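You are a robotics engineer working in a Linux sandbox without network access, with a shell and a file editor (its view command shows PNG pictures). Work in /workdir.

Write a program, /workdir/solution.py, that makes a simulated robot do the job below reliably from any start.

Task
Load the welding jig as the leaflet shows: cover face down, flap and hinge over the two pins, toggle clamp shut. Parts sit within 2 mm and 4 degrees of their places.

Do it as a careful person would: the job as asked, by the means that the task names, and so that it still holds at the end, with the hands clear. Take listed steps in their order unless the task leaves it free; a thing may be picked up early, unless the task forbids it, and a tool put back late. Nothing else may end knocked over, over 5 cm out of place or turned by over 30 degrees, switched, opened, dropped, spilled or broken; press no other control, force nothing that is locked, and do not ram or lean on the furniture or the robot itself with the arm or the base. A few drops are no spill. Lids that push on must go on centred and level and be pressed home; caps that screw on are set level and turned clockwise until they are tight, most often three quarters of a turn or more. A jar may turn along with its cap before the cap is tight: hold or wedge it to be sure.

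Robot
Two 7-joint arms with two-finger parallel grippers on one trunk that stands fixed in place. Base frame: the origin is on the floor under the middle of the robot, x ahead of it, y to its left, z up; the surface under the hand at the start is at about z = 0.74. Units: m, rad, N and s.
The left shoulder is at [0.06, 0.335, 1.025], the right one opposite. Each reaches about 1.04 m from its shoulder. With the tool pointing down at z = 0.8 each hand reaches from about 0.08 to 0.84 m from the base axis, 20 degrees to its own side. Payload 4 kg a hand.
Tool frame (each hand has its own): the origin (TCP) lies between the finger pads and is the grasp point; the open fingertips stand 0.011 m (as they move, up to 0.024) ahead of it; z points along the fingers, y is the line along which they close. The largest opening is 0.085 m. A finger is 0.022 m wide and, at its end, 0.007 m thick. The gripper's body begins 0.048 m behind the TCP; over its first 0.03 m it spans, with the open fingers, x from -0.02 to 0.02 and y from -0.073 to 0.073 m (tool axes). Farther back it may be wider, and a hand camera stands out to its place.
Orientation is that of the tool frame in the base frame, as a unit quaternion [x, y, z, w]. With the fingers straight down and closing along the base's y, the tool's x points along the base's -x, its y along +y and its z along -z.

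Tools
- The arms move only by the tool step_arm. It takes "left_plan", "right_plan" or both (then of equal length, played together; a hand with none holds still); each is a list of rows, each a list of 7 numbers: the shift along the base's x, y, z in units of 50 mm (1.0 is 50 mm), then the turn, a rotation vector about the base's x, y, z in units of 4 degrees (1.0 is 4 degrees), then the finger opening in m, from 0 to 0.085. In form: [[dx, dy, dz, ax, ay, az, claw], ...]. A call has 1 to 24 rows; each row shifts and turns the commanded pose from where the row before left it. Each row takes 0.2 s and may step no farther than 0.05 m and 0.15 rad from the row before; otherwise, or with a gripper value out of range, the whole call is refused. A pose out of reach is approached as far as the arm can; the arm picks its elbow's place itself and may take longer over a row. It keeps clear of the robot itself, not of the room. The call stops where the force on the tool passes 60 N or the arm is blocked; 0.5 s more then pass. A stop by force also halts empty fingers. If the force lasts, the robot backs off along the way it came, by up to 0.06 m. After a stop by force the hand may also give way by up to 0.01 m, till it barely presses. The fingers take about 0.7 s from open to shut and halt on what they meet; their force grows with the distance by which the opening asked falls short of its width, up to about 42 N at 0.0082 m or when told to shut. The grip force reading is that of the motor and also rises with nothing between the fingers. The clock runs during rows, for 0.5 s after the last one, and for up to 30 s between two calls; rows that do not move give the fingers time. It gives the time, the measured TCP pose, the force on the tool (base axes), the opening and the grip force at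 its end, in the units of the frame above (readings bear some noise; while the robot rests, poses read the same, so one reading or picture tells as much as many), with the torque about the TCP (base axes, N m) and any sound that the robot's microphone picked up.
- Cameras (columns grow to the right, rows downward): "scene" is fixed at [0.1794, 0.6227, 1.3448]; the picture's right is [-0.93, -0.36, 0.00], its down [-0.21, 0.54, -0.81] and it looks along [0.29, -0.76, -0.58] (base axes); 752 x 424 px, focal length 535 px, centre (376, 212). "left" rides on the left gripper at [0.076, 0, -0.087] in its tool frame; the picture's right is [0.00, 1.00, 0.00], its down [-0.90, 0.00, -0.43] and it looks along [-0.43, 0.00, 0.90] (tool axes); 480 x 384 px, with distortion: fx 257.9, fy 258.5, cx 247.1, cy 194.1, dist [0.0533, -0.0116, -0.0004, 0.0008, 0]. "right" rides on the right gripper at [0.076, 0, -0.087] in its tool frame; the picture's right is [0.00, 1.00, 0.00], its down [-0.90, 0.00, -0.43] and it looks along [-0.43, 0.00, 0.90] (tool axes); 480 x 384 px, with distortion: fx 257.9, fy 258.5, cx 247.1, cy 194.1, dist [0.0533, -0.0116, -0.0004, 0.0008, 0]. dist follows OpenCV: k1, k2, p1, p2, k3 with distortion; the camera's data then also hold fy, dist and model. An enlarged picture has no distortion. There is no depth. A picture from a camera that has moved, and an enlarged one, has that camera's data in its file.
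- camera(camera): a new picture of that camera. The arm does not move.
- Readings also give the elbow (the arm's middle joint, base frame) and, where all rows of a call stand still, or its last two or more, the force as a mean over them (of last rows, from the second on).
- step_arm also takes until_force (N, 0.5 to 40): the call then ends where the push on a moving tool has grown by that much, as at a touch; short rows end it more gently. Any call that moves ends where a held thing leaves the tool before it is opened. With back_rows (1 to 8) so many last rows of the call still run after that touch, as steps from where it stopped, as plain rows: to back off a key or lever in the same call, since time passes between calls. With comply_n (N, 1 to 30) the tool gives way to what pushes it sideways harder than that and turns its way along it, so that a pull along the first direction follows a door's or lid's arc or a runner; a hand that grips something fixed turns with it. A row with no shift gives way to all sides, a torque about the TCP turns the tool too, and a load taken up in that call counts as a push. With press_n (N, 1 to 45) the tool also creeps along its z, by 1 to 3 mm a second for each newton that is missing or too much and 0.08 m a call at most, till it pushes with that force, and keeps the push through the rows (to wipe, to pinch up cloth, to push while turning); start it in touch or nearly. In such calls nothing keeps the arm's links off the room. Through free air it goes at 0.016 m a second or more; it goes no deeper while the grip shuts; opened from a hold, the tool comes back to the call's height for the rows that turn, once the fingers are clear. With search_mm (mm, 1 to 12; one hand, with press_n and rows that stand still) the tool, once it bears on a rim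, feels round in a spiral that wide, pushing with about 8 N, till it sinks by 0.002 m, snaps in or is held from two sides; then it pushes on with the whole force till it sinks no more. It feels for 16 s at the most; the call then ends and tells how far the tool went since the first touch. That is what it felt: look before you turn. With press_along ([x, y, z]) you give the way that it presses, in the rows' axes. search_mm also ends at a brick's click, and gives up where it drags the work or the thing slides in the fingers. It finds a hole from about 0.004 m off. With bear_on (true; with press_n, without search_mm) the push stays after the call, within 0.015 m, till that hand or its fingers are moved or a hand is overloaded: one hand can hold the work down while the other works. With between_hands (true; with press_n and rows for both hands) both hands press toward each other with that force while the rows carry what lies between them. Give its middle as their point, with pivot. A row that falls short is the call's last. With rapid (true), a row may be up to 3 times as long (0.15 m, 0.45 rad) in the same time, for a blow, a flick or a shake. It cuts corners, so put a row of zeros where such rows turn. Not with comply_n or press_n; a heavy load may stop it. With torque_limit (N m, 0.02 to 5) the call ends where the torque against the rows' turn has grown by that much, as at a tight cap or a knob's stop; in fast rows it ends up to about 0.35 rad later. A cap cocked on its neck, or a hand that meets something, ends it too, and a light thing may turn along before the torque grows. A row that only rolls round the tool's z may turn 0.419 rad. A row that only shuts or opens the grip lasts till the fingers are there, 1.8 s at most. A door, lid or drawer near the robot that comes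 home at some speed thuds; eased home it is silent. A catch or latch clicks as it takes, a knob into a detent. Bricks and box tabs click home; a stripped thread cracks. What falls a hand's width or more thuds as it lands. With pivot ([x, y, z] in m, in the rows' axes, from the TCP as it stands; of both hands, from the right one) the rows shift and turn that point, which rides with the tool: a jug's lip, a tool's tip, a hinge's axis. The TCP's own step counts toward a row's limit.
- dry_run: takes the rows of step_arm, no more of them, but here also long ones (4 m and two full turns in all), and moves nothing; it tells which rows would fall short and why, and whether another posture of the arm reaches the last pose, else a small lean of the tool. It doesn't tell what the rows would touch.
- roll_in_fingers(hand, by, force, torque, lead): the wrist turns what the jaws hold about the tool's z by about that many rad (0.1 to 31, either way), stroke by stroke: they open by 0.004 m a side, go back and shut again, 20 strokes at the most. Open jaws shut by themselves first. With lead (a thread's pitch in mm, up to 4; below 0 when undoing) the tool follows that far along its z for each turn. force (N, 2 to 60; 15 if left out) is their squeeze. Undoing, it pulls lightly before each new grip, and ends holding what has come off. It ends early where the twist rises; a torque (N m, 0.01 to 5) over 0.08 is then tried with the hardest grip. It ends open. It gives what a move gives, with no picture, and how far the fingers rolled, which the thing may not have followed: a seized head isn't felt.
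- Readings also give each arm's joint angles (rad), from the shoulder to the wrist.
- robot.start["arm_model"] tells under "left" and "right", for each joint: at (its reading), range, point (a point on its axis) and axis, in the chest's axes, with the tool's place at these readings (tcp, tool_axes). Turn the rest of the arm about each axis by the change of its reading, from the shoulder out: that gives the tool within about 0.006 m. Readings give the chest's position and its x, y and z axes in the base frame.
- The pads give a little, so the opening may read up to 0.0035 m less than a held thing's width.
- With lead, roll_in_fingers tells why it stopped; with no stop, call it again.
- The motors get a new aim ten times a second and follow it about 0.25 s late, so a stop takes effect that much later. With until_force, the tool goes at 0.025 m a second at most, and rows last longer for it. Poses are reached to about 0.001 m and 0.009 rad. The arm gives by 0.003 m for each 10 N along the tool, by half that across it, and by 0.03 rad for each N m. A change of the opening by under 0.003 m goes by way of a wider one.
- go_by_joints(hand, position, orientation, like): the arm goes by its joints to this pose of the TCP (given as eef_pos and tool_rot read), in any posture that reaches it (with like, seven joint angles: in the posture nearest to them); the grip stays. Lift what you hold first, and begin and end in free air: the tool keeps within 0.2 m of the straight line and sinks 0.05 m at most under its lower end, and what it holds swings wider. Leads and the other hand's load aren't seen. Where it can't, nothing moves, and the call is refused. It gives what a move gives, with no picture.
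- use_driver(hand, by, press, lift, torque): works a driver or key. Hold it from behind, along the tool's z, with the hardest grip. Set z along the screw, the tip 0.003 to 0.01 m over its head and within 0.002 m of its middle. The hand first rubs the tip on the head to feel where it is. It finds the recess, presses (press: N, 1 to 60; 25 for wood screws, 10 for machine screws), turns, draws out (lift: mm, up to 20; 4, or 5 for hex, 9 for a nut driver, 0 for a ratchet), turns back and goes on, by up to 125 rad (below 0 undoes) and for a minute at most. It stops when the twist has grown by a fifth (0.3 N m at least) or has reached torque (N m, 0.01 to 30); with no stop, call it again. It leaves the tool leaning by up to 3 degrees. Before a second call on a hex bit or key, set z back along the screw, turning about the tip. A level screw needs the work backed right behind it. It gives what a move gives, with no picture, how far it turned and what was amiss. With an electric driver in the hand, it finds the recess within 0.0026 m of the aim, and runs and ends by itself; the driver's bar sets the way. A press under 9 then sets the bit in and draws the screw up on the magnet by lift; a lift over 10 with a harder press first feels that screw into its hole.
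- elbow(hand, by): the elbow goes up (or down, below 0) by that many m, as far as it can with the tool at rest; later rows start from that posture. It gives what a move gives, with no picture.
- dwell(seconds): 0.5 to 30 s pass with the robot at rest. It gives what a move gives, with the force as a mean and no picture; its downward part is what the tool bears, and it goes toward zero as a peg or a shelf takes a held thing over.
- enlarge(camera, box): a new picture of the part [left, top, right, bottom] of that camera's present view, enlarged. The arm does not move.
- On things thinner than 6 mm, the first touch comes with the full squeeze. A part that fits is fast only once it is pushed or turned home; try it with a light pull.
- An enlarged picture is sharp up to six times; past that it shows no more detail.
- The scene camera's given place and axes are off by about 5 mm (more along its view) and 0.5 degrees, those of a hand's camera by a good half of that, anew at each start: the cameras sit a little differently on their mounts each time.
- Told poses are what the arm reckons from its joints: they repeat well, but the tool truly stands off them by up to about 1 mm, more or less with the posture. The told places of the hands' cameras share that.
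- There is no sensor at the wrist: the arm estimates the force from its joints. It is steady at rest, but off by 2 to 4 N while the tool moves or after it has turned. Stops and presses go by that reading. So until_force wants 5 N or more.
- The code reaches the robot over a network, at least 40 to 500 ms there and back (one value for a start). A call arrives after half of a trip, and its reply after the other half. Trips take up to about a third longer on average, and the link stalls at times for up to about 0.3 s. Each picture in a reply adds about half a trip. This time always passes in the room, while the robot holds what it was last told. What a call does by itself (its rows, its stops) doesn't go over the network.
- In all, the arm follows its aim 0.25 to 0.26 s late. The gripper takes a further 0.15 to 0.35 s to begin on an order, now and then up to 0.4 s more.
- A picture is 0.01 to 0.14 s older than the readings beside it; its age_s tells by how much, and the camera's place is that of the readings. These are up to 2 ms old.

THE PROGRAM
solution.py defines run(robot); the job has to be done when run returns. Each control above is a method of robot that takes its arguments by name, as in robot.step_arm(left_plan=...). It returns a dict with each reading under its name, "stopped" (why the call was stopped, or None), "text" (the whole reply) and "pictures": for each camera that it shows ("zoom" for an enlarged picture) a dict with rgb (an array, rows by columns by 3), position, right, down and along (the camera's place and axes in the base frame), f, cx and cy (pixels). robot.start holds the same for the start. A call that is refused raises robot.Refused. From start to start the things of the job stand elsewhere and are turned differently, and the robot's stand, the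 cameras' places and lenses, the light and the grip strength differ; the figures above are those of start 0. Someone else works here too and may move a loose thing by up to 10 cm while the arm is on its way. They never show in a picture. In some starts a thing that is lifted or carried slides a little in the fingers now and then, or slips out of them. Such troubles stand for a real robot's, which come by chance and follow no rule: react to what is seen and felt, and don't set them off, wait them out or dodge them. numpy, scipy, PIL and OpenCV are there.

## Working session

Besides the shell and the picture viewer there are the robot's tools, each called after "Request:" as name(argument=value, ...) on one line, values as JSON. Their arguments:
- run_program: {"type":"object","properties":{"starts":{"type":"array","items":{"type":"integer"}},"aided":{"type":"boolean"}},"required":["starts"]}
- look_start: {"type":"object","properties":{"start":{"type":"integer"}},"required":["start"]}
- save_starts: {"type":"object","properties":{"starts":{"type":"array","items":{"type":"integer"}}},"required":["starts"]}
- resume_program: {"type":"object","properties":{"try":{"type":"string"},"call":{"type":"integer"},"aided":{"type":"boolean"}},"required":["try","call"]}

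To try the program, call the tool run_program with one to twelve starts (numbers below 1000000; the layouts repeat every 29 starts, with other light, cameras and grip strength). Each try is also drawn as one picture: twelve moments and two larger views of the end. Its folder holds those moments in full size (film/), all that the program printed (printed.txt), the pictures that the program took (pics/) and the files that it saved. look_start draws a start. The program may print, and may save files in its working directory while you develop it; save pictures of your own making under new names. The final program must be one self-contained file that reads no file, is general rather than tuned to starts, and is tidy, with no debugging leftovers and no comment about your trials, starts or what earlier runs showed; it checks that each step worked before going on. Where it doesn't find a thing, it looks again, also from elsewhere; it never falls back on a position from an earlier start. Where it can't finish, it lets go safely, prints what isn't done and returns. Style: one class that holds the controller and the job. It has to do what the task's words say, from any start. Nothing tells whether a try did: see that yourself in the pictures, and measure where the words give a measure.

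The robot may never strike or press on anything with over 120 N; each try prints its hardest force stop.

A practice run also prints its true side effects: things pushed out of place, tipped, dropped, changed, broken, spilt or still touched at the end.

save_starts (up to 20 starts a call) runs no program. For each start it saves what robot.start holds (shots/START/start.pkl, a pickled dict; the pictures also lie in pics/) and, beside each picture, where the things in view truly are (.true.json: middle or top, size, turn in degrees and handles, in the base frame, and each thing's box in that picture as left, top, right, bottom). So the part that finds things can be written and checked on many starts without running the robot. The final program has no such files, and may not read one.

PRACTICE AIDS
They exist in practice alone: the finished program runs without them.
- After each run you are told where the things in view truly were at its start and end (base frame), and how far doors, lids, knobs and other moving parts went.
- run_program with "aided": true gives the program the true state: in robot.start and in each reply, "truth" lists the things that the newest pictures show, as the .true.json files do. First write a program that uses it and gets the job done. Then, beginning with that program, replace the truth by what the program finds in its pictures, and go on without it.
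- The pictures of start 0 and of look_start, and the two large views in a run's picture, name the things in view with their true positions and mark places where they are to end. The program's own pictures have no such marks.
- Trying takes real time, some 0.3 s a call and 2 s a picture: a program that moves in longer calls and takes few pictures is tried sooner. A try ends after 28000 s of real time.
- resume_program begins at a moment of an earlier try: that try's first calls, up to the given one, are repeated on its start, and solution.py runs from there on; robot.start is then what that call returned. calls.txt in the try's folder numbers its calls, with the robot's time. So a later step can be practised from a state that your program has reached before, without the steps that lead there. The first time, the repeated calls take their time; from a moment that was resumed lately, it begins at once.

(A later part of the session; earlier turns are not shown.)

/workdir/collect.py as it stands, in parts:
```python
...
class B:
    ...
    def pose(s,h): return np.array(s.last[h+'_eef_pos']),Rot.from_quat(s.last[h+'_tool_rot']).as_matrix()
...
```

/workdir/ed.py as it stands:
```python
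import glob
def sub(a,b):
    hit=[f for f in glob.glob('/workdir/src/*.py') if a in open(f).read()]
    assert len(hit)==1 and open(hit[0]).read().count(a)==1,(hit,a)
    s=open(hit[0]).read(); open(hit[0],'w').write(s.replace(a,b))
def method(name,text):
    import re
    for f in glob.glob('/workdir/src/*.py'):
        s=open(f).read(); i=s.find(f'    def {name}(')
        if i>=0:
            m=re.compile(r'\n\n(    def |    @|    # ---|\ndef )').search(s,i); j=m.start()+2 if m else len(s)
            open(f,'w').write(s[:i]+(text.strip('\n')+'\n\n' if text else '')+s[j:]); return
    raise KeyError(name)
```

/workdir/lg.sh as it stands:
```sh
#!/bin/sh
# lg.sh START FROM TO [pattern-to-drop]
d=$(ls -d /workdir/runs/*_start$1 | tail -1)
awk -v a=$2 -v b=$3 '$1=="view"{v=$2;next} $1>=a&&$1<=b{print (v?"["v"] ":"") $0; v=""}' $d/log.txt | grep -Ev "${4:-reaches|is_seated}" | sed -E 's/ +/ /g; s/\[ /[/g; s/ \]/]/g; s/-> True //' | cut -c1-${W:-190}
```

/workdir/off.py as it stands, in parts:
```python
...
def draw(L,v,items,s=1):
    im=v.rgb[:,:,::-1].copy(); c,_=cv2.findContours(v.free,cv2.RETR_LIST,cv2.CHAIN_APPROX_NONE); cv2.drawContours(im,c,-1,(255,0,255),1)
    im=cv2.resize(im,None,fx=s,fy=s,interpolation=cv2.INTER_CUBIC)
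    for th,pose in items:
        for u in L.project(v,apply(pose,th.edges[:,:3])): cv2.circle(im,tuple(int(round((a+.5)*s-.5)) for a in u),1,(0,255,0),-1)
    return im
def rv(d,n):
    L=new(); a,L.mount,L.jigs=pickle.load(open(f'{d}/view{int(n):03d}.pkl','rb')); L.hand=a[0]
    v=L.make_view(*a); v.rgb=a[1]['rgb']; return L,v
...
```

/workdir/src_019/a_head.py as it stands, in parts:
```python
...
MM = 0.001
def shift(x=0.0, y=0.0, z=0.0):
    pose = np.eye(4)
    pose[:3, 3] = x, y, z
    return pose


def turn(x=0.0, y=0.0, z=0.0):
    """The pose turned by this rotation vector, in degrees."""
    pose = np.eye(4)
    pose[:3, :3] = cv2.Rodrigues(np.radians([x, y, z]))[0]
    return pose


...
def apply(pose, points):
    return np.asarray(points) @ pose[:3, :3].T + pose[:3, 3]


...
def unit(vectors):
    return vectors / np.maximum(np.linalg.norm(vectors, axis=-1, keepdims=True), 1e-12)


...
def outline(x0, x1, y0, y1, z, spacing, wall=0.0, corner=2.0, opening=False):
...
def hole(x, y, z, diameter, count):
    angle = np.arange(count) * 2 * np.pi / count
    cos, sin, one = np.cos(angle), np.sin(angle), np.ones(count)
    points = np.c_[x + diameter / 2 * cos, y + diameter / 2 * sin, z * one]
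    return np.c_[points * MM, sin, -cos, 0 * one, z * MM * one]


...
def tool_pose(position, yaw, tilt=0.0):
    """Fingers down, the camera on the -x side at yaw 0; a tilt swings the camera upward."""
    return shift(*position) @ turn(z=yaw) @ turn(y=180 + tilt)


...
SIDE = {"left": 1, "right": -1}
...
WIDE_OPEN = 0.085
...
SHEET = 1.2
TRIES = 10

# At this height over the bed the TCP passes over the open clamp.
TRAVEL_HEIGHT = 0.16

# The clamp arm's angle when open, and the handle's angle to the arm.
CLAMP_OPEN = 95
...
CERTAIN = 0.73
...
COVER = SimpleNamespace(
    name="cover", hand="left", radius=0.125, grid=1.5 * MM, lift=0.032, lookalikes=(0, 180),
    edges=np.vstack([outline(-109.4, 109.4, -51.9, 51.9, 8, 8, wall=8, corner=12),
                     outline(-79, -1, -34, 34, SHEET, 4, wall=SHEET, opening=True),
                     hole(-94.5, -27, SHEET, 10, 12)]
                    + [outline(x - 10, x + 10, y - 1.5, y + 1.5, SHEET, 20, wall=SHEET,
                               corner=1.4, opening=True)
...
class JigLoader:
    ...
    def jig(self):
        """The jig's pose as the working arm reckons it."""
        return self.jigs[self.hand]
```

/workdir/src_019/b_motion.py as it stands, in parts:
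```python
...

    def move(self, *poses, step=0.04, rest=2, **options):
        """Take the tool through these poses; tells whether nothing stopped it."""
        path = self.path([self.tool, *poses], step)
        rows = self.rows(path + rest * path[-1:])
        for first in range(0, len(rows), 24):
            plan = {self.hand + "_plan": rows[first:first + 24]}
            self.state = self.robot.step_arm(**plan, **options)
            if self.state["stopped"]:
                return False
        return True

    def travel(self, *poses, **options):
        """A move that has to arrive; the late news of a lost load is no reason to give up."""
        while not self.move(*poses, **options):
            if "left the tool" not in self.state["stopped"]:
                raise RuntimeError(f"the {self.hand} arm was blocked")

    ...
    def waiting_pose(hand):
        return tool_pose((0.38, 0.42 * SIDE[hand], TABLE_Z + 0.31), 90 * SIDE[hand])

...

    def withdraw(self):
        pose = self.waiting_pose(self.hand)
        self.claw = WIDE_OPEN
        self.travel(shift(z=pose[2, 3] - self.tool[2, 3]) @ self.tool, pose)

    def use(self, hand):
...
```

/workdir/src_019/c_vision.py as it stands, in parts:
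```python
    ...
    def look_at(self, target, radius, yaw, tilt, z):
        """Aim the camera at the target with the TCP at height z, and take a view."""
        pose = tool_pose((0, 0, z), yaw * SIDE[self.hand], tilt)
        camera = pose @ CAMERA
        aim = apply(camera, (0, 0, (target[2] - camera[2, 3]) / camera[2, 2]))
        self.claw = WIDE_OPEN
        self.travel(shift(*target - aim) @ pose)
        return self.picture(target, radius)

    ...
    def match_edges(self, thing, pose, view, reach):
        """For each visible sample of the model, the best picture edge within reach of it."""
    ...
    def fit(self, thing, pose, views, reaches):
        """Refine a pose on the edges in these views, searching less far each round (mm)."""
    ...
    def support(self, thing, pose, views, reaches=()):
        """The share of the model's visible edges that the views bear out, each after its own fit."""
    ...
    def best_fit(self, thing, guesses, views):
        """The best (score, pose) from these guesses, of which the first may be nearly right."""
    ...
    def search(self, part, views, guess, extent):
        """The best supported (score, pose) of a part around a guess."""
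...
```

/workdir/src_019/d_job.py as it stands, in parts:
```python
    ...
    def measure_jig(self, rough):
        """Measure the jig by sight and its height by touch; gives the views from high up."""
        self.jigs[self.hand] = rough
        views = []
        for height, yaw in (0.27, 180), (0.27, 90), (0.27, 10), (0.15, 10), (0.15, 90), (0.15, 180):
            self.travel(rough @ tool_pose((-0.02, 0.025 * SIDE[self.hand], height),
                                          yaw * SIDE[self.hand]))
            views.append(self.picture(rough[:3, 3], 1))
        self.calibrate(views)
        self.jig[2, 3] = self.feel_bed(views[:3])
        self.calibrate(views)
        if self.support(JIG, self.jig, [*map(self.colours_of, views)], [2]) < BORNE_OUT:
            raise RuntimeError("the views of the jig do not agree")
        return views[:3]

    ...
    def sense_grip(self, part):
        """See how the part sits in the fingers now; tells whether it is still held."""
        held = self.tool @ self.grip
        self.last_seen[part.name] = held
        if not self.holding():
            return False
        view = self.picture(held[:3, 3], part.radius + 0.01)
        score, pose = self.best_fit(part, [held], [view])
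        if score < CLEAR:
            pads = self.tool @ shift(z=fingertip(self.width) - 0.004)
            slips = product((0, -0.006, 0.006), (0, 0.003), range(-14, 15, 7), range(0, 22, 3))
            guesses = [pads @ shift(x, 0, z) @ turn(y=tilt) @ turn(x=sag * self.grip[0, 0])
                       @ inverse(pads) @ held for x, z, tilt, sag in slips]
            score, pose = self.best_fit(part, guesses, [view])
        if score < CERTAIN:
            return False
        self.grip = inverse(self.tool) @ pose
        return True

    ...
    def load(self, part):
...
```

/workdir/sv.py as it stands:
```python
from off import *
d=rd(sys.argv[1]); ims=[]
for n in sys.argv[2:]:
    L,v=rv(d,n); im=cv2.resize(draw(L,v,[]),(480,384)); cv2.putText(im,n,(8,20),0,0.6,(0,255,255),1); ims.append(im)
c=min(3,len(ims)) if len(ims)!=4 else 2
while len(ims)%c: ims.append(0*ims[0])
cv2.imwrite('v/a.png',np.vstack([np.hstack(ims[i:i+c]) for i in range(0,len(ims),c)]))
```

```bash
cd /workdir && W=200 ./lg.sh 2 60 200 'reaches|best_fit|make_view' | head -90
```

```text
[11] 60 move Jv<[-20. 25. 150.] h90.0 [0. -0.]> err [0.2 -0.5 -0.9] [-0. 0.2 -0.2] F[-1.4, -1.1, -0.7] w0.0853 
[12] 64 move Jv<[-20. 25. 150.] h180.0 [-0. -0.]> err [-0.5 -0.4 0.5] [0.1 0.2 0.1] F[-0.1, -0.9, -1.6] w0.0853 
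[13] 64 calibrate (v8, v9, v10, v11, v12, v13) -> None jig [430.4 -10.4 755.3] -0.02 mount [0.7 -1.7 7.] [0.1 -0.2 -0.1]
 66 move Jv<[40. 25. 160.] h180.0 [-0. -0.]> Jv<[40. 25. 49.2] h180.0 [-0. -0.]> err [0.5 0.3 0.2] [-0.2 -0.2 -0.2] F[0.0, -1.3, -1.7] w0.0 
 69 move Jv<[40. 25. 21.2] h180.0 [-0. -0.]> err [1.1 -0.5 3.1] [0.1 0.1 -0.2] F[-1.1, 1.0, 6.3] w0.0 
 71 move Jv<[40. 25. 160.] h180.0 [-0. -0.]> err [-0.8 -0. -2.3] [0.1 0.1 0.4] F[-0.6, 0.3, 1.0] w0.0 
71 feel_bed (v8, v9, v10) -> 0.7554
71 calibrate (v8, v9, v10, v11, v12, v13) -> None jig [430.4 -10.4 755.4] -0.02 mount [0.7 -1.7 6.9] [0.1 -0.2 -0.1]
71 == locate flap
 76 move Jv<[39.2 25. 294.6] h-179.6 [-0.1 -0.1]> Jv<[-50.6 430.4 294.6] h90.0 [-0. -0.]> err [-1. 0. -0.4] [-0.3 0. -0.2] F[0.2, 0.5, 0.9] w0.0853 
 78 move Jv<[-89.1 -144.6 160.] h-90.2 [-0. 20.]> err [-0.2 -0.5 0.3] [-0.3 0.1 0.1] F[-0.4, -0.7, 1.9] w0.0853 
[14] 82 move Jv<[-29.8 -118.8 160.] h-170.2 [0. -5.]> err [0.2 -0.1 1.2] [-0.1 -0.3 0.1] F[0.1, 0.5, 1.5] w0.0853 
82 inspect flap J<[-89. -129. -3.4] h-144.8 [-12. 6.7]> 0.025 -> (0.8755, J<[-89.6 -128.7 -5.1] h-144.8 [-12.9 5.6]>)
82 == locate cover
 87 move Jv<[-29.6 -119. 294.7] h-170.1 [0.2 -4.7]> Jv<[-52.1 -409.2 294.7] h-90.2 [0. -0.]> err [0.1 0.1 0.] [0. -0.2 -0.1] F[-0.6, 0.6, 3.0] w0.0853 
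 89 move Jv<[-1.1 189.7 180.] h90.0 [0. 20.]> err [0.2 0.2 0.] [0.4 0.3 0.1] F[0.8, 1.5, -0.4] w0.0853 
[16] 93 move Jv<[65.8 163.7 180.] h170.0 [-0. -5.]> err [0.8 -0.1 -0.1] [0.2 -0.2 -0.] F[-0.1, 1.0, 0.4] w0.0853 
93 inspect cover J<[-1.1 175.4 3.3] h0.1 [0.4 -0.2]> 0.025 -> (0.8624, J<[-0.2 174.9 3.9] h-0.0 [-0.3 -0.6]>)
93 == transfer cover J<[-0.2 174.9 3.9] h-0.0 [-0.3 -0.6]>
93 choose_grasp cover J<[-0.2 174.9 3.9] h-0.0 [-0.3 -0.6]> (<[0. 0. 0.] h-0.0 [0. 0.]>) -> (v<[-15. 43. 19.4] h180.0 [0. -0.]>, J<[0. 0. 0.] h0.0 [0. 0.]>)
 96 move Jv<[-16.5 218.6 160.] h180.0 [0.3 0.6]> Jv<[-16.5 218.6 122.9] h180.0 [0.3 0.6]> err [-0.5 0.3 0.2] [-0.3 -0.2 -0.4] F[-0.1, 0.9, 1.3] w0.0315 
 100 move Jv<[-15.8 218.2 52.9] h180.0 [0.3 0.6]> err [0. -0.1 -0.6] [0.1 0.3 0.1] F[0.3, -0.7, -0.2] w0.0315 
 103 move Jv<[-15.4 218. 22.9] h180.0 [0.3 0.6]> err [-0.3 0.1 0.4] [-0.1 0. 0.1] F[0.0, -0.3, 1.4] w0.0315 
 105 move F[0.2, 0.0, 1.1] w0.0185 
105 pick cover J<[-0.2 174.9 3.9] h-0.0 [-0.3 -0.6]> ff30.9
 107 move Jv<[-15.6 218.1 51.3] h-179.9 [0.5 0.7]> err [0.3 0.7 0.1] [-0. 0.1 -0.] F[1.0, -0.6, -2.0] w0.0185 
107 sense_grip cover v<[-14.6 44.2 20.5] h179.9 [0.4 0.2]> w0.0185
 110 move Jv<[-15.3 218.8 51.7] h-179.9 [0.5 0.6]> err [0. 0. -0.4] [-0. -0. 0.] F[1.0, -0.7, -1.7] w0.0185 
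110 sense_grip cover -> False v<[-14.6 44.2 20.5] h179.9 [0.4 0.2]> w0.0185
110 == set_down 
 114 move Jv<[-15.3 218.8 8.4] h-179.9 [0.5 0.6]> -> False err [0.1 -0.9 15.1] [-0.1 -0.1 -0.] F[-0.7, 1.1, 1.0] w0.0185 STOP row 12: the force on the tool changed by as much as 
 116 move F[-0.9, 0.8, -1.0] w0.0315 
 117 move Jv<[-15.4 218.2 43.3] h-180.0 [0.5 0.7]> err [0. 0.3 0.2] [-0.1 -0. -0.] F[-0.9, 0.6, -1.0] w0.0315 
 118 move Jv<[-16.3 218.8 123.3] h-180.0 [0.5 0.7]> Jv<[-16.3 218.8 160.] h-180.0 [0.5 0.7]> err [0.2 0.3 0.4] [0.1 -0.2 0.2] F[-0.7, 0.9, -1.3] w0.0315 
118 == locate cover
 120 move Jv<[65. 163.2 180.] h170.0 [-0. -5.]> err [-0.9 -0.4 -1.1] [0.2 0.2 0.1] F[-0.2, 0.3, -0.5] w0.0853 
[21] 124 move Jv<[-0.4 189.2 180.] h90.0 [0. 20.]> err [0.3 0. 1.3] [-0. 0. 0.1] F[-0.1, 1.3, -0.7] w0.0853 
124 inspect cover J<[-0.4 174.7 30.9] h0.3 [-0. -0.3]> 0.025 -> (0.8599, J<[0.1 174.4 3.6] h0.0 [-0.2 -0.6]>)
124 == transfer cover J<[0.1 174.4 3.6] h0.0 [-0.2 -0.6]>
124 choose_grasp cover J<[0.1 174.4 3.6] h0.0 [-0.2 -0.6]> (<[0. 0. 0.] h-0.0 [0. 0.]>) -> (v<[-7.5 -43. 21.8] h180.0 [0. -24.]>, J<[0. 0. 0.] h0.0 [0. 0.]>)
 130 move Jv<[32.2 131.8 160.] h-180.0 [0.2 -23.4]> Jv<[32.2 131.8 117.2] h-180.0 [0.2 -23.4]> err [0.3 -0.2 -1.6] [-0.1 0.1 -0.6] F[-1.1, 1.2, -1.7] w0.0325 
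 134 move Jv<[4.4 131.6 53.] h-180.0 [0.2 -23.4]> err [-0.6 0.2 -0.4] [0.1 0.1 0.5] F[0.2, -1.9, 3.0] w0.0325 
 137 move Jv<[-7.6 131.5 25.4] h-180.0 [0.2 -23.4]> err [0.5 0.5 0.3] [-0.4 -0.3 -0.1] F[-0.1, 0.4, -2.2] w0.0325 
 139 move F[-0.4, 0.5, -1.4] w0.0185 
139 pick cover J<[0.1 174.4 3.6] h0.0 [-0.2 -0.6]> ff31.0
 141 move Jv<[-7.1 131.8 54.] h-180.0 [0.5 -23.1]> err [0. -0.6 -0.9] [0.3 0.2 -0.1] F[-0.3, 1.2, -3.7] w0.0185 
141 sense_grip cover v<[-6.5 -42.9 22.8] h-179.8 [0.9 -22.9]> w0.0185
 144 move Jv<[-7.1 131.2 54.2] h179.9 [0.1 -23.3]> err [0.1 0.1 0.9] [0. -0.1 0.] F[-0.7, 0.9, -3.8] w0.0185 
144 sense_grip cover v<[-6.5 -42.9 22.5] h-179.8 [0.8 -22.7]> w0.0185
144 route arr Jv<[-6.5 -42.9 54.5] h-179.8 [0.8 -22.7]> -> (Jv<[-6.5 -42.9 54.5] h-179.8 [0.8 -22.7]>)
 149 move Jv<[-6.5 -42.9 54.5] h-179.8 [0.8 -22.7]> err [-0.2 0.3 -0.9] [-0.1 0.1 -0.1] F[-0.2, 2.2, -3.2] w0.0185 
149 sense_grip cover v<[-6.6 -42.9 22.8] h-179.7 [0.9 -23.]> w0.0185
149 == lower cover J<[0. 0. 0.] h0.0 [0. 0.]>
 152 move Jv<[-6.6 -42.9 36.8] h-179.7 [0.9 -23.]> err [0.1 0.1 -0.1] [-0. -0.1 -0.2] F[-1.1, 0.7, -2.5] w0.0185 
152 sense_grip cover v<[-6.3 -42.8 23.] h-179.8 [0.9 -23.1]> w0.0185
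 154 move Jv<[-6.3 -42.8 26.2] h-179.8 [0.9 -23.1]> err [-0.9 -0.1 0.9] [-0.1 -0.3 0.4] F[0.0, 1.8, -1.1] w0.0185 
154 sense_grip cover v<[-6.2 -42.9 22.7] h-179.8 [0.7 -23.]> w0.0185
 156 move F[1.4, -0.3, 0.3] w0.0315 
 158 move Jv<[1. -42.7 45.3] h-179.4 [1. -22.8]> err [-0.3 0.3 -0.8] [0.1 0.1 -0.] F[0.7, 0.0, -0.1] w0.032 
 160 move Jv<[32.1 -41.1 119.] h-179.4 [1. -22.8]> Jv<[32.1 -41.1 160.] h-179.4 [1. -22.8]> err [0.5 0.4 0.3] [0.1 0. -0.] F[0.6, 0.5, -0.8] w0.032 
160 == locate cover
 161 move Jv<[65.3 -11.8 180.] h170.0 [-0. -5.]> err [-0.4 -0.4 -0.1] [-0.2 0.2 -0.1] F[1.0, 0.8, 0.6] w0.0853 
[29] 165 move Jv<[-1.1 14.3 180.] h90.0 [0. 20.]> err [0.1 -0.1 -0.7] [-0. -0.1 0.3] F[1.9, 1.9, -1.4] w0.0853 
165 inspect cover J<[-1.1 -0.1 4.1] h0.4 [-0.1 -0.3]> 0.025 -> (0.8156, J<[-0.3 -0.3 0.6] h-0.3 [1.1 0.1]>)
165 == locate flap
 175 move Jv<[-1. 14.1 294.6] h90.4 [-0.1 20.]> Jv<[-50.6 430.4 294.6] h90.0 [-0. -0.]> err [0.3 -0.3 0.1] [-0.2 0.2 -0.5] F[0.0, 0.5, -0.1] w0.0853 
 178 move Jv<[-89.7 -144.1 160.] h-90.2 [-0. 20.]> err [-0.7 0.6 0.1] [-0.1 0.2 -0.1] F[-0.8, -0.7, 1.4] w0.0853 
[31] 182 move Jv<[-29.4 -118.3 160.] h-170.2 [0. -5.]> err [-0.3 -0.7 0.] [-0. -0.2 0.1] F[-0.4, 1.4, 0.9] w0.0853 
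182 inspect flap J<[-89.6 -128.7 -5.1] h-144.8 [-12.9 5.6]> 0.025 -> (0.8848, J<[-89.7 -128.4 -3.6] h-144.7 [-12.3 7.]>)
182 == transfer flap J<[-89.7 -128.4 -3.6] h-144.7 [-12.3 7.]>
182 choose_grasp flap J<[-89.7 -128.4 -3.6] h-144.7 [-12.3 7.]> (<[-40. 0. 0.] h-0.0 [0. 0.]>) -> (v<[4.2 26. 28.8] h180.0 [-0. -10.]>, J<[-40. 0. 0.] h0.0 [0. 0.]>)
 189 move Jv<[-89.9 -192.1 160.] h35.3 [12.2 -16.9]> Jv<[-89.9 -192.1 111.7] h35.3 [12.2 -16.9]> err [0.3 1.1 0.5] [0.1 0.1 -0.1] F[-1.1, -1.9, 4.5] w0.0092 
 193 move Jv<[-81.4 -168.6 46.3] h35.3 [12.2 -16.9]> err [-0.3 -0.7 -0.3] [0.1 0.1 -0.1] F[-0.7, 0.6, -1.1] w0.0092 
 196 move Jv<[-77.8 -158.5 18.3] h35.3 [12.2 -16.9]> err [0.4 0.5 -0.2] [-0.1 -0.1 0.2] F[0.1, 0.4, 0.3] w0.0092 
 199 move F[-0.4, 0.2, 1.2] w0.0013 
199 pick flap J<[-89.7 -128.4 -3.6] h-144.7 [-12.3 7.]> ff23.9
```

```bash
cd /workdir && for s in 2 4 22 23 24 26 27 28; do echo "start $s"; grep -B1 -h "sense_grip" runs/019_start$s/log.txt | grep best_fit | awk '{printf "%s:%s ", substr($3,1,1), $5}' | tr -d '(,' | cut -c1-420; echo; done; W=200 ./lg.sh 2 100 112 'reaches'; python sv.py 2 17 18 19
```

```text
start 2
c:0.7754 c:0.721 c:0.8059 c:0.7885 c:0.8176 c:0.8484 c:0.8587 f:0.9747 f:0.9748 f:0.9693 f:0.9163 f:0.9415 h:0.9775 h:0.9771 h:0.9854 h:0.9866 h:0.9895 h:0.9868 h:0.9488 

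start 4
c:0.8319 c:0.8277 c:0.8419 c:0.8458 c:0.8478 c:0.8389 c:0.8822 f:0.9669 f:0.9749 f:0.9449 f:0.9587 f:0.9384 h:0.9889 h:0.9887 h:0.9781 h:0.9823 h:0.9813 h:0.9884 h:0.9874 h:0.9592 

start 22
c:0.8241 c:0.8206 c:0.8351 c:0.8643 c:0.8657 c:0.8869 f:0.9625 f:0.9629 f:0.9611 f:0.96 f:0.9074 h:0.9899 h:0.9894 h:0.9752 h:0.9691 h:0.9827 

start 23
c:0.8155 c:0.8124 c:0.8166 c:0.8459 c:0.8467 c:0.8486 c:0.8395 c:0.8739 f:0.9517 f:0.9432 f:0.9342 f:0.9579 f:0.9332 h:0.9908 h:0.9893 h:0.9562 h:0.9889 h:0.9472 

start 24
c:0.774 c:0.7735 c:0.7801 c:0.8097 c:0.8468 f:0.9463 f:0.9758 f:0.9156 f:0.8987 f:0.9008 f:0.9038 f:0.8689 f:0.9538 h:0.9864 h:0.9854 h:0.9583 h:0.9805 h:0.9777 h:0.9662 

start 26
c:0.7799 c:0.7789 c:0.7538 c:0.7529 c:0.7563 c:0.7491 c:0.7736 c:0.797 c:0.7856 c:0.7807 c:0.7743 c:0.8293 f:0.9658 f:0.9651 f:0.9825 f:0.9848 f:0.9638 f:0.9708 f:0.9181 h:0.9892 h:0.9891 h:0.9905 h:0.9895 h:0.9853 h:0.9775 h:0.9738 h:0.9594 h:0.9655 h:0.9751 h:0.9737 h:0.9824 h:0.9813 h:0.9705 h:0.9839 h:0.9782 h:0.9858 h:0.982 h:0.9816 h:0.9829 h:0.965 h:0.9803 h:0.9836 h:0.975 h:0.9854 h:0.9836 h:0.9849 h:0.9615 h

start 27
c:0.7873 c:0.7883 c:0.7952 c:0.7878 c:0.8094 c:0.8293 c:0.8437 c:0.832 c:0.8957 f:0.9942 f:0.9942 f:0.9007 f:0.9806 f:0.9642 f:0.8563 h:0.9904 h:0.9908 h:0.9725 h:0.9818 h:0.9845 h:0.9766 h:0.987 h:0.945 

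start 28
f:0.9693 f:0.9805 f:0.9877 f:0.9877 f:0.9833 f:0.9881 f:0.9889 f:0.9878 f:0.9879 f:0.9777 c:0.7866 c:0.7098 c:0.7757 c:0.7612 c:0.7994 c:0.8048 c:0.8015 c:0.8087 c:0.8171 f:0.9873 f:0.9807 f:0.95 f:0.9714 f:0.9394 f:0.9434 f:0.9629 f:0.9226 h:0.9785 h:0.9778 h:0.9677 h:0.9807 h:0.9859 h:0.9842 h:0.9697 h:0.9452 

[17] 100 move Jv<[-15.8 218.2 52.9] h180.0 [0.3 0.6]> err [0. -0.1 -0.6] [0.1 0.3 0.1] F[0.3, -0.7, -0.2] w0.0315 
[18] 100 best_fit cover -> (0.858, J<[-0.6 174.8 3.6] h0.1 [0.3 -0.4]>)
 103 move Jv<[-15.4 218. 22.9] h180.0 [0.3 0.6]> err [-0.3 0.1 0.4] [-0.1 0. 0.1] F[0.0, -0.3, 1.4] w0.0315 
 105 move F[0.2, 0.0, 1.1] w0.0185 
105 pick cover J<[-0.2 174.9 3.9] h-0.0 [-0.3 -0.6]> ff30.9
 107 move Jv<[-15.6 218.1 51.3] h-179.9 [0.5 0.7]> err [0.3 0.7 0.1] [-0. 0.1 -0.] F[1.0, -0.6, -2.0] w0.0185 
[19] 107 best_fit cover -> (0.7755, J<[-0.4 174.7 31.] h0.2 [-0. -0.3]>)
107 best_fit cover -> (0.7754, J<[-0.4 174.7 31.] h0.3 [-0. -0.3]>)
107 sense_grip cover v<[-14.6 44.2 20.5] h179.9 [0.4 0.2]> w0.0185
 110 move Jv<[-15.3 218.8 51.7] h-179.9 [0.5 0.6]> err [0. 0. -0.4] [-0. -0. 0.] F[1.0, -0.7, -1.7] w0.0185 
[20] 110 best_fit cover -> (0.7771, J<[-0.4 174.7 30.9] h0.2 [-0. -0.3]>)
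110 best_fit cover -> (0.721, J<[-0.3 174.3 30.8] h1.0 [0.3 -1.]>)
110 sense_grip cover -> False v<[-14.6 44.2 20.5] h179.9 [0.4 0.2]> w0.0185
110 == set_down 
```

View /workdir/v/a.png

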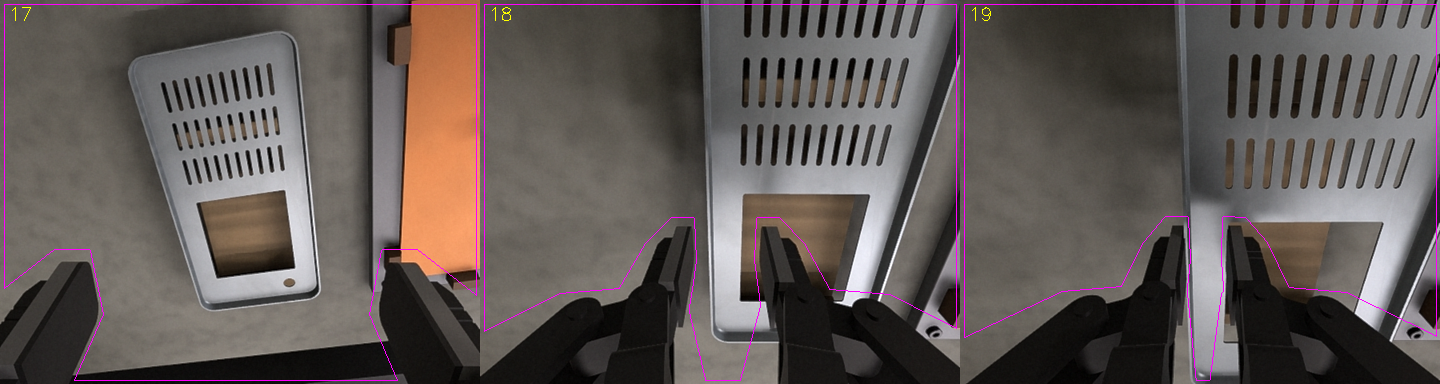

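```bash
cd /workdir && cat > t17.py <<'E'
from off import *
import re
def parse(l):
    m=re.search(r'\(([\d.]+), J<\[([^\]]*)\] h(\S+) \[([^\]]*)\]>',l)
    p=np.array(m[2].split(),float)*MM; r=np.array(m[4].split(),float)
    return float(m[1]), shift(*p)@turn(z=float(m[3]))@turn(*r)
def held(d,name):
    ls=open(d+'/log.txt').read().split('\n'); out=[]
    for i,l in enumerate(ls):
        if l.startswith('   view') and f'best_fit {name}' in ls[i+1] and any('sense_grip' in x for x in ls[i+2:i+4]):
            out.append((int(l.split()[1]),)+parse(ls[i+1]))
    return out
if __name__=='__main__':
    rec=[[] for _ in COVER.edges]
    for d in sorted(glob.glob('runs/019_*')):
        for n,s,p in held(d,'cover')[:6]:
            L,v=rv(d,n); pose=L.fit(COVER,L.jig@p,[v],(1,.7))
            m=L.match_edges(COVER,pose,v,1.5*MM)
            t=COVER.edges[m.index,3:6]@pose[:3,:3].T; outw=np.cross(t,pose[:3,2])
            k=np.sum(outw*m.normals,1)
            for i,o,kk,st,sl,px in zip(m.index,m.offset,k,m.strength,m.slack,m.pixel):
                e=max(abs(o)-sl,0)
                rec[i].append((o/kk*1000,sl/abs(kk)*1000,st,st*np.exp(-(e/(.3*MM+.5*px))**2)))
    for e,r in zip(COVER.edges,rec):
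        if len(r)>10:
            r=np.array(r)
            if r[:,3].mean()<.75: print(e[:3]*1000,e[3:5],len(r),'out %.2f sd %.2f slack %.2f str %.2f sup %.2f'%(np.median(r[:,0]),r[:,0].std(),r[:,1].mean(),r[:,2].mean(),r[:,3].mean()))
    print(sum(len(r)>10 for r in rec))
    d='runs/019_start2'; n,s,p=held(d,'cover')[0]; L,v=rv(d,n); cv2.imwrite('v/a.png',draw(L,v,[(COVER,L.fit(COVER,L.jig@p,[v],(1,.7)))],1.6))
E
python t17.py
```

```text
[12.17 51.9   8.  ] [-1.  0.] 39 out -0.09 sd 0.57 slack 0.00 str 1.00 sup 0.62
[-20.29  51.9    8.  ] [-1.  0.] 15 out -0.28 sd 699025.34 slack 0.00 str 0.91 sup 0.74
[-28.41  51.9    8.  ] [-1.  0.] 41 out -0.19 sd 105898.58 slack 0.00 str 0.90 sup 0.74
[-52.76  51.9    8.  ] [-1.  0.] 24 out -0.08 sd 3.55 slack 0.00 str 0.92 sup 0.69
[-60.88  51.9    8.  ] [-1.  0.] 22 out -0.04 sd 1209257.44 slack 0.00 str 0.91 sup 0.72
[ -9.17 -34.     1.2 ] [-1.  0.] 39 out -0.78 sd 0.09 slack 0.43 str 1.00 sup 0.73
[-13.28 -34.     1.2 ] [-1.  0.] 39 out -0.80 sd 0.10 slack 0.43 str 1.00 sup 0.71
[-17.39 -34.     1.2 ] [-1.  0.] 39 out -0.82 sd 0.09 slack 0.43 str 1.00 sup 0.70
[-21.5 -34.    1.2] [-1.  0.] 39 out -0.84 sd 0.10 slack 0.43 str 1.00 sup 0.67
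[-25.61 -34.     1.2 ] [-1.  0.] 39 out -0.84 sd 0.10 slack 0.43 str 1.00 sup 0.66
[-29.72 -34.     1.2 ] [-1.  0.] 39 out -0.87 sd 0.11 slack 0.43 str 1.00 sup 0.63
[-33.83 -34.     1.2 ] [-1.  0.] 39 out -0.89 sd 0.11 slack 0.43 str 1.00 sup 0.62
[-37.94 -34.     1.2 ] [-1.  0.] 44 out -0.88 sd 1.21 slack 0.38 str 0.95 sup 0.60
[-42.06 -34.     1.2 ] [-1.  0.] 45 out -0.86 sd 684174.09 slack 0.38 str 0.91 sup 0.57
[ 35.3 -34.2   1.2] [ 0. -1.] 47 out -0.41 sd 0.25 slack 0.00 str 1.00 sup 0.61
[ 15.3 -34.2   1.2] [0. 1.] 47 out -0.68 sd 0.30 slack 0.33 str 1.00 sup 0.62
[ 35.3 -26.6   1.2] [ 0. -1.] 47 out -0.40 sd 0.24 slack 0.00 str 1.00 sup 0.60
[ 15.3 -26.6   1.2] [0. 1.] 47 out -0.59 sd 0.29 slack 0.33 str 1.00 sup 0.74
[ 35.3 -19.    1.2] [ 0. -1.] 47 out -0.39 sd 0.19 slack 0.00 str 1.00 sup 0.61
[ 15.3 -19.    1.2] [0. 1.] 47 out -0.55 sd 0.37 slack 0.33 str 1.00 sup 0.71
[ 35.3 -11.4   1.2] [ 0. -1.] 47 out -0.38 sd 0.16 slack 0.00 str 1.00 sup 0.60
[ 15.3 -11.4   1.2] [0. 1.] 47 out -0.57 sd 0.32 slack 0.33 str 1.00 sup 0.70
[35.3 -3.8  1.2] [ 0. -1.] 47 out -0.42 sd 0.19 slack 0.00 str 1.00 sup 0.56
[15.3 -3.8  1.2] [0. 1.] 47 out -0.57 sd 0.29 slack 0.33 str 1.00 sup 0.73
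[35.3  3.8  1.2] [ 0. -1.] 47 out -0.44 sd 0.25 slack 0.00 str 1.00 sup 0.52
[15.3  3.8  1.2] [0. 1.] 47 out -0.59 sd 0.26 slack 0.33 str 1.00 sup 0.74
[35.3 11.4  1.2] [ 0. -1.] 47 out -0.46 sd 0.18 slack 0.00 str 0.99 sup 0.51
[15.3 11.4  1.2] [0. 1.] 47 out -0.62 sd 0.24 slack 0.33 str 1.00 sup 0.71
[35.3 19.   1.2] [ 0. -1.] 47 out -0.45 sd 0.31 slack 0.00 str 1.00 sup 0.49
[15.3 19.   1.2] [0. 1.] 47 out -0.64 sd 0.28 slack 0.33 str 1.00 sup 0.70
[35.3 26.6  1.2] [ 0. -1.] 47 out -0.45 sd 0.18 slack 0.00 str 1.00 sup 0.52
[15.3 26.6  1.2] [0. 1.] 47 out -0.62 sd 0.26 slack 0.33 str 1.00 sup 0.73
[35.3 34.2  1.2] [ 0. -1.] 47 out -0.49 sd 0.19 slack 0.00 str 1.00 sup 0.46
[15.3 34.2  1.2] [0. 1.] 47 out -0.63 sd 0.24 slack 0.33 str 1.00 sup 0.72
[ 63.4 -34.2   1.2] [ 0. -1.] 45 out -0.53 sd 0.25 slack 0.01 str 1.00 sup 0.42
[ 43.4 -34.2   1.2] [0. 1.] 47 out -0.35 sd 0.30 slack 0.16 str 1.00 sup 0.70
[ 63.4 -26.6   1.2] [ 0. -1.] 47 out -0.56 sd 0.23 slack 0.01 str 1.00 sup 0.39
[ 63.4 -19.    1.2] [ 0. -1.] 47 out -0.50 sd 0.21 slack 0.01 str 1.00 sup 0.39
[ 63.4 -11.4   1.2] [ 0. -1.] 47 out -0.53 sd 0.20 slack 0.01 str 1.00 sup 0.36
[63.4 -3.8  1.2] [ 0. -1.] 47 out -0.54 sd 0.17 slack 0.01 str 1.00 sup 0.35
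[63.4  3.8  1.2] [ 0. -1.] 47 out -0.54 sd 0.17 slack 0.01 str 1.00 sup 0.34
[63.4 11.4  1.2] [ 0. -1.] 47 out -0.55 sd 0.17 slack 0.01 str 1.00 sup 0.32
[63.4 19.   1.2] [ 0. -1.] 39 out -0.55 sd 0.11 slack 0.01 str 1.00 sup 0.25
[63.4 26.6  1.2] [ 0. -1.] 39 out -0.57 sd 0.09 slack 0.01 str 1.00 sup 0.23
[63.4 34.2  1.2] [ 0. -1.] 39 out -0.61 sd 0.09 slack 0.01 str 1.00 sup 0.21
[ 71.5 -34.2   1.2] [0. 1.] 34 out -0.16 sd 0.26 slack 0.05 str 1.00 sup 0.74
160
```

View /workdir/v/a.png

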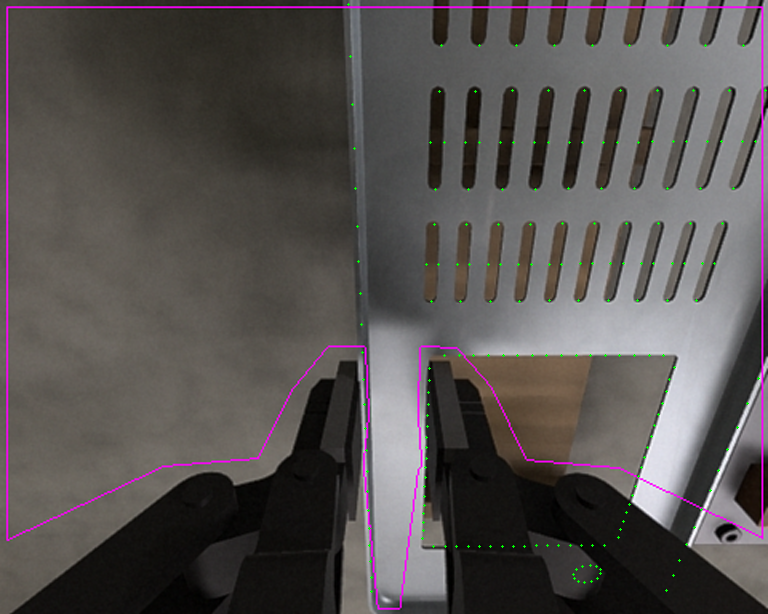

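```bash
cd /workdir && cat > t18.py <<'E'
from t17 import *
def model(P):
    return SimpleNamespace(name='cover',radius=.125,edges=np.vstack([outline(-P['X'], P['X'], -P['Y'], P['Y'], 8, 8, wall=8, corner=12),
       outline(-40-P['wx'], -40+P['wx'], -P['wy'], P['wy'], SHEET, 4, wall=SHEET, opening=True), hole(-94.5, -27, SHEET, 10, 12)]
      + [outline(x - P['l'], x + P['l'], y - P['w'], y + P['w'], SHEET, 20, wall=SHEET, corner=1.4, opening=True)
      for x in (P['c']-P['p'], P['c'], P['c']+P['p']) for y in np.linspace(-P['s'], P['s'], 10)]))
data=[]
for d in sorted(glob.glob('runs/019_*'))+sorted(glob.glob('runs/017_*')):
    for n,s,p in held(d,'cover')[0:5:3]:
        L,v=rv(d,n); data.append((0,L,v,L.jig@p))
    ls=open(d+'/log.txt').read().split('\n'); n=0;k=0
    for l in ls:
        if l.startswith('   view'): n=int(l.split()[1])
        if ' inspect cover' in l and k<2:
            s,p=parse(l); k+=1
            if s>.73:
                for m in n,n-1: L,v=rv(d,m); data.append((1,L,v,L.jig@p))
def ev(P):
    M=model(P); r=np.array([(k,L.support(M,p,[v],(1.5,1,.7))) for k,L,v,p in data])
    return np.array([r[r[:,0]==k,1].mean() for k in (0,1)])
P=dict(X=109.4,Y=51.9,wx=39,wy=34,l=10.5,w=1.5,c=53.4,p=28.1,s=34.2)
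best=ev(P); print(len(data),ev({**P,'l':10}),best)
for it in range(2):
  for k in P:
    for dlt in (.1,-.1):
        while True:
            Q={**P,k:round(P[k]+dlt,2)}; e=ev(Q)
            if e.sum()>best.sum()+.0003: P,best=Q,e
            else: break
  print(P,best)
E
time python t18.py
```

```text
107 [0.8  0.85] [0.86 0.82]
{'X': 108.8, 'Y': 51.3, 'wx': 39.2, 'wy': 34, 'l': 10.3, 'w': 1.5, 'c': 53.4, 'p': 28.1, 's': 34.2} [0.93 0.89]
{'X': 109.0, 'Y': 51.3, 'wx': 39.2, 'wy': 34, 'l': 10.3, 'w': 1.5, 'c': 53.4, 'p': 28.1, 's': 34.2} [0.93 0.9 ]<string>:435: RuntimeWarning: divide by zero encountered in divide
<string>:454: RuntimeWarning: divide by zero encountered in divide
<string>:460: RuntimeWarning: invalid value encountered in divide

real	0m29.360s
user	0m28.939s
sys	0m0.280s
```

```bash
cd /workdir && python - <<'E'
from ed import *
sub("outline(-109.4, 109.4, -51.9, 51.9, 8, 8, wall=8, corner=12)","outline(-109, 109, -51.3, 51.3, 8, 8, wall=8, corner=12)")
sub("outline(-79, -1, -34, 34,","outline(-79.2, -0.8, -34, 34,")
sub("outline(x - 10, x + 10, y","outline(x - 10.3, x + 10.3, y")
sub("""            score, pose = self.best_fit(part, guesses, [view])
        if score < CERTAIN:""","""            score, pose = self.best_fit(part, [pose] + guesses, [view])
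        if score < CERTAIN:""")
sub("""TRIES = 10
""","""TRIES = 10

# The wrist's place in the tool's frame, and how far from its shoulder it can go with ease.
WRIST = (0, 0, -0.31)
ARM_LENGTH = 0.71
""")
method('move','''
    def move(self, *poses, step=0.04, rest=2, **options):
        """Take the tool through these poses; tells whether it got there."""
        path = self.path([self.tool, *poses], step)
        rows = self.rows(path + rest * path[-1:])
        for first in range(0, len(rows), 24):
            plan = {self.hand + "_plan": rows[first:first + 24]}
            self.state = self.robot.step_arm(**plan, **options)
            if self.state["stopped"] or "out of reach" in self.state["text"]:
                return False
        return True
''')
sub('''            if "left the tool" not in self.state["stopped"]:
                raise RuntimeError(f"the {self.hand} arm was blocked")''','''            if "left the tool" not in (self.state["stopped"] or ""):
                raise RuntimeError(f"the {self.hand} arm did not get where it was sent")''')
method('raised','''
    def within_reach(self, pose):
        """This pose, drawn level toward the shoulder by as much as the arm needs."""
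        arm = apply(pose, WRIST) - (0.06, 0.335 * SIDE[self.hand], 1.025)
        excess = np.linalg.norm(arm[:2]) - np.sqrt(ARM_LENGTH ** 2 - arm[2] ** 2)
        return shift(*-max(excess, 0) * unit(arm[:2])) @ pose

    def raised(self, pose, height=TRAVEL_HEIGHT):
        """This pose, lifted to at least that height over the bed."""
        return self.within_reach(shift(z=max(self.jig[2, 3] + height - pose[2, 3], 0)) @ pose)
''')
method('withdraw','''
    def withdraw(self):
        self.claw = WIDE_OPEN
        self.travel(self.within_reach(shift(z=0.03) @ self.tool), self.waiting_pose(self.hand))
''')
sub("self.travel(shift(*target - aim) @ pose)","self.travel(self.within_reach(shift(*target - aim) @ pose))")
sub("""            self.travel(rough @ tool_pose((-0.02, 0.025 * SIDE[self.hand], height),
                                          yaw * SIDE[self.hand]))
""","""            pose = rough @ tool_pose((-0.02, 0.025 * side, height), yaw * side)
            self.travel(self.within_reach(pose))
""")
sub("""        self.jigs[self.hand] = rough
        views = []""","""        self.jigs[self.hand] = rough
        side, views = SIDE[self.hand], []""")
E
python sv.py 019_start26 64 65 70 71 104 105; python - <<'E'
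import pickle,glob
for f in sorted(glob.glob('/workdir/shots/*/start.pkl'))[:30]:
    s=pickle.load(open(f,'rb')); print(s['chest position'],end=' ')
print([k for k in s])
E
```

```text
[-0.0, -0.0, 1.0247] [0.0001, 0.0, 1.025] [0.0, -0.0001, 1.0247] [0.0, -0.0001, 1.0248] [0.0002, 0.0, 1.0248] [-0.0001, 0.0001, 1.0249] [0.0002, 0.0001, 1.0248] [-0.0, -0.0, 1.0247] [0.0001, -0.0001, 1.0248] [0.0001, -0.0001, 1.0247] [0.0001, -0.0001, 1.0247] [-0.0001, 0.0001, 1.0248] [0.0001, 0.0, 1.0248] [-0.0, -0.0001, 1.0248] [-0.0001, 0.0, 1.0249] [0.0002, -0.0, 1.0247] [0.0001, 0.0001, 1.0249] [0.0002, 0.0001, 1.0247] [-0.0001, -0.0001, 1.0248] [-0.0002, 0.0, 1.0248] [0.0001, -0.0001, 1.0248] [0.0001, -0.0001, 1.0249] [0.0, 0.0, 1.0249] [0.0, -0.0001, 1.0249] [-0.0001, 0.0, 1.0248] [0.0, 0.0001, 1.0248] [0.0001, -0.0001, 1.0247] [-0.0001, -0.0, 1.0247] [0.0001, 0.0, 1.0248] ['stopped', 'text', 'time', 'left_eef_pos', 'left_tool_rot', 'left_wrist_force', 'left_torque', 'left_width', 'left_finger_force', 'left_joint angles', 'left_elbow', 'right_eef_pos', 'right_tool_rot', 'right_wrist_force', 'right_torque', 'right_width', 'right_finger_force', 'right_joint angles', 'right_elbow', 'chest position', 'chest axes', 'pictures', 'arm_model']
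```

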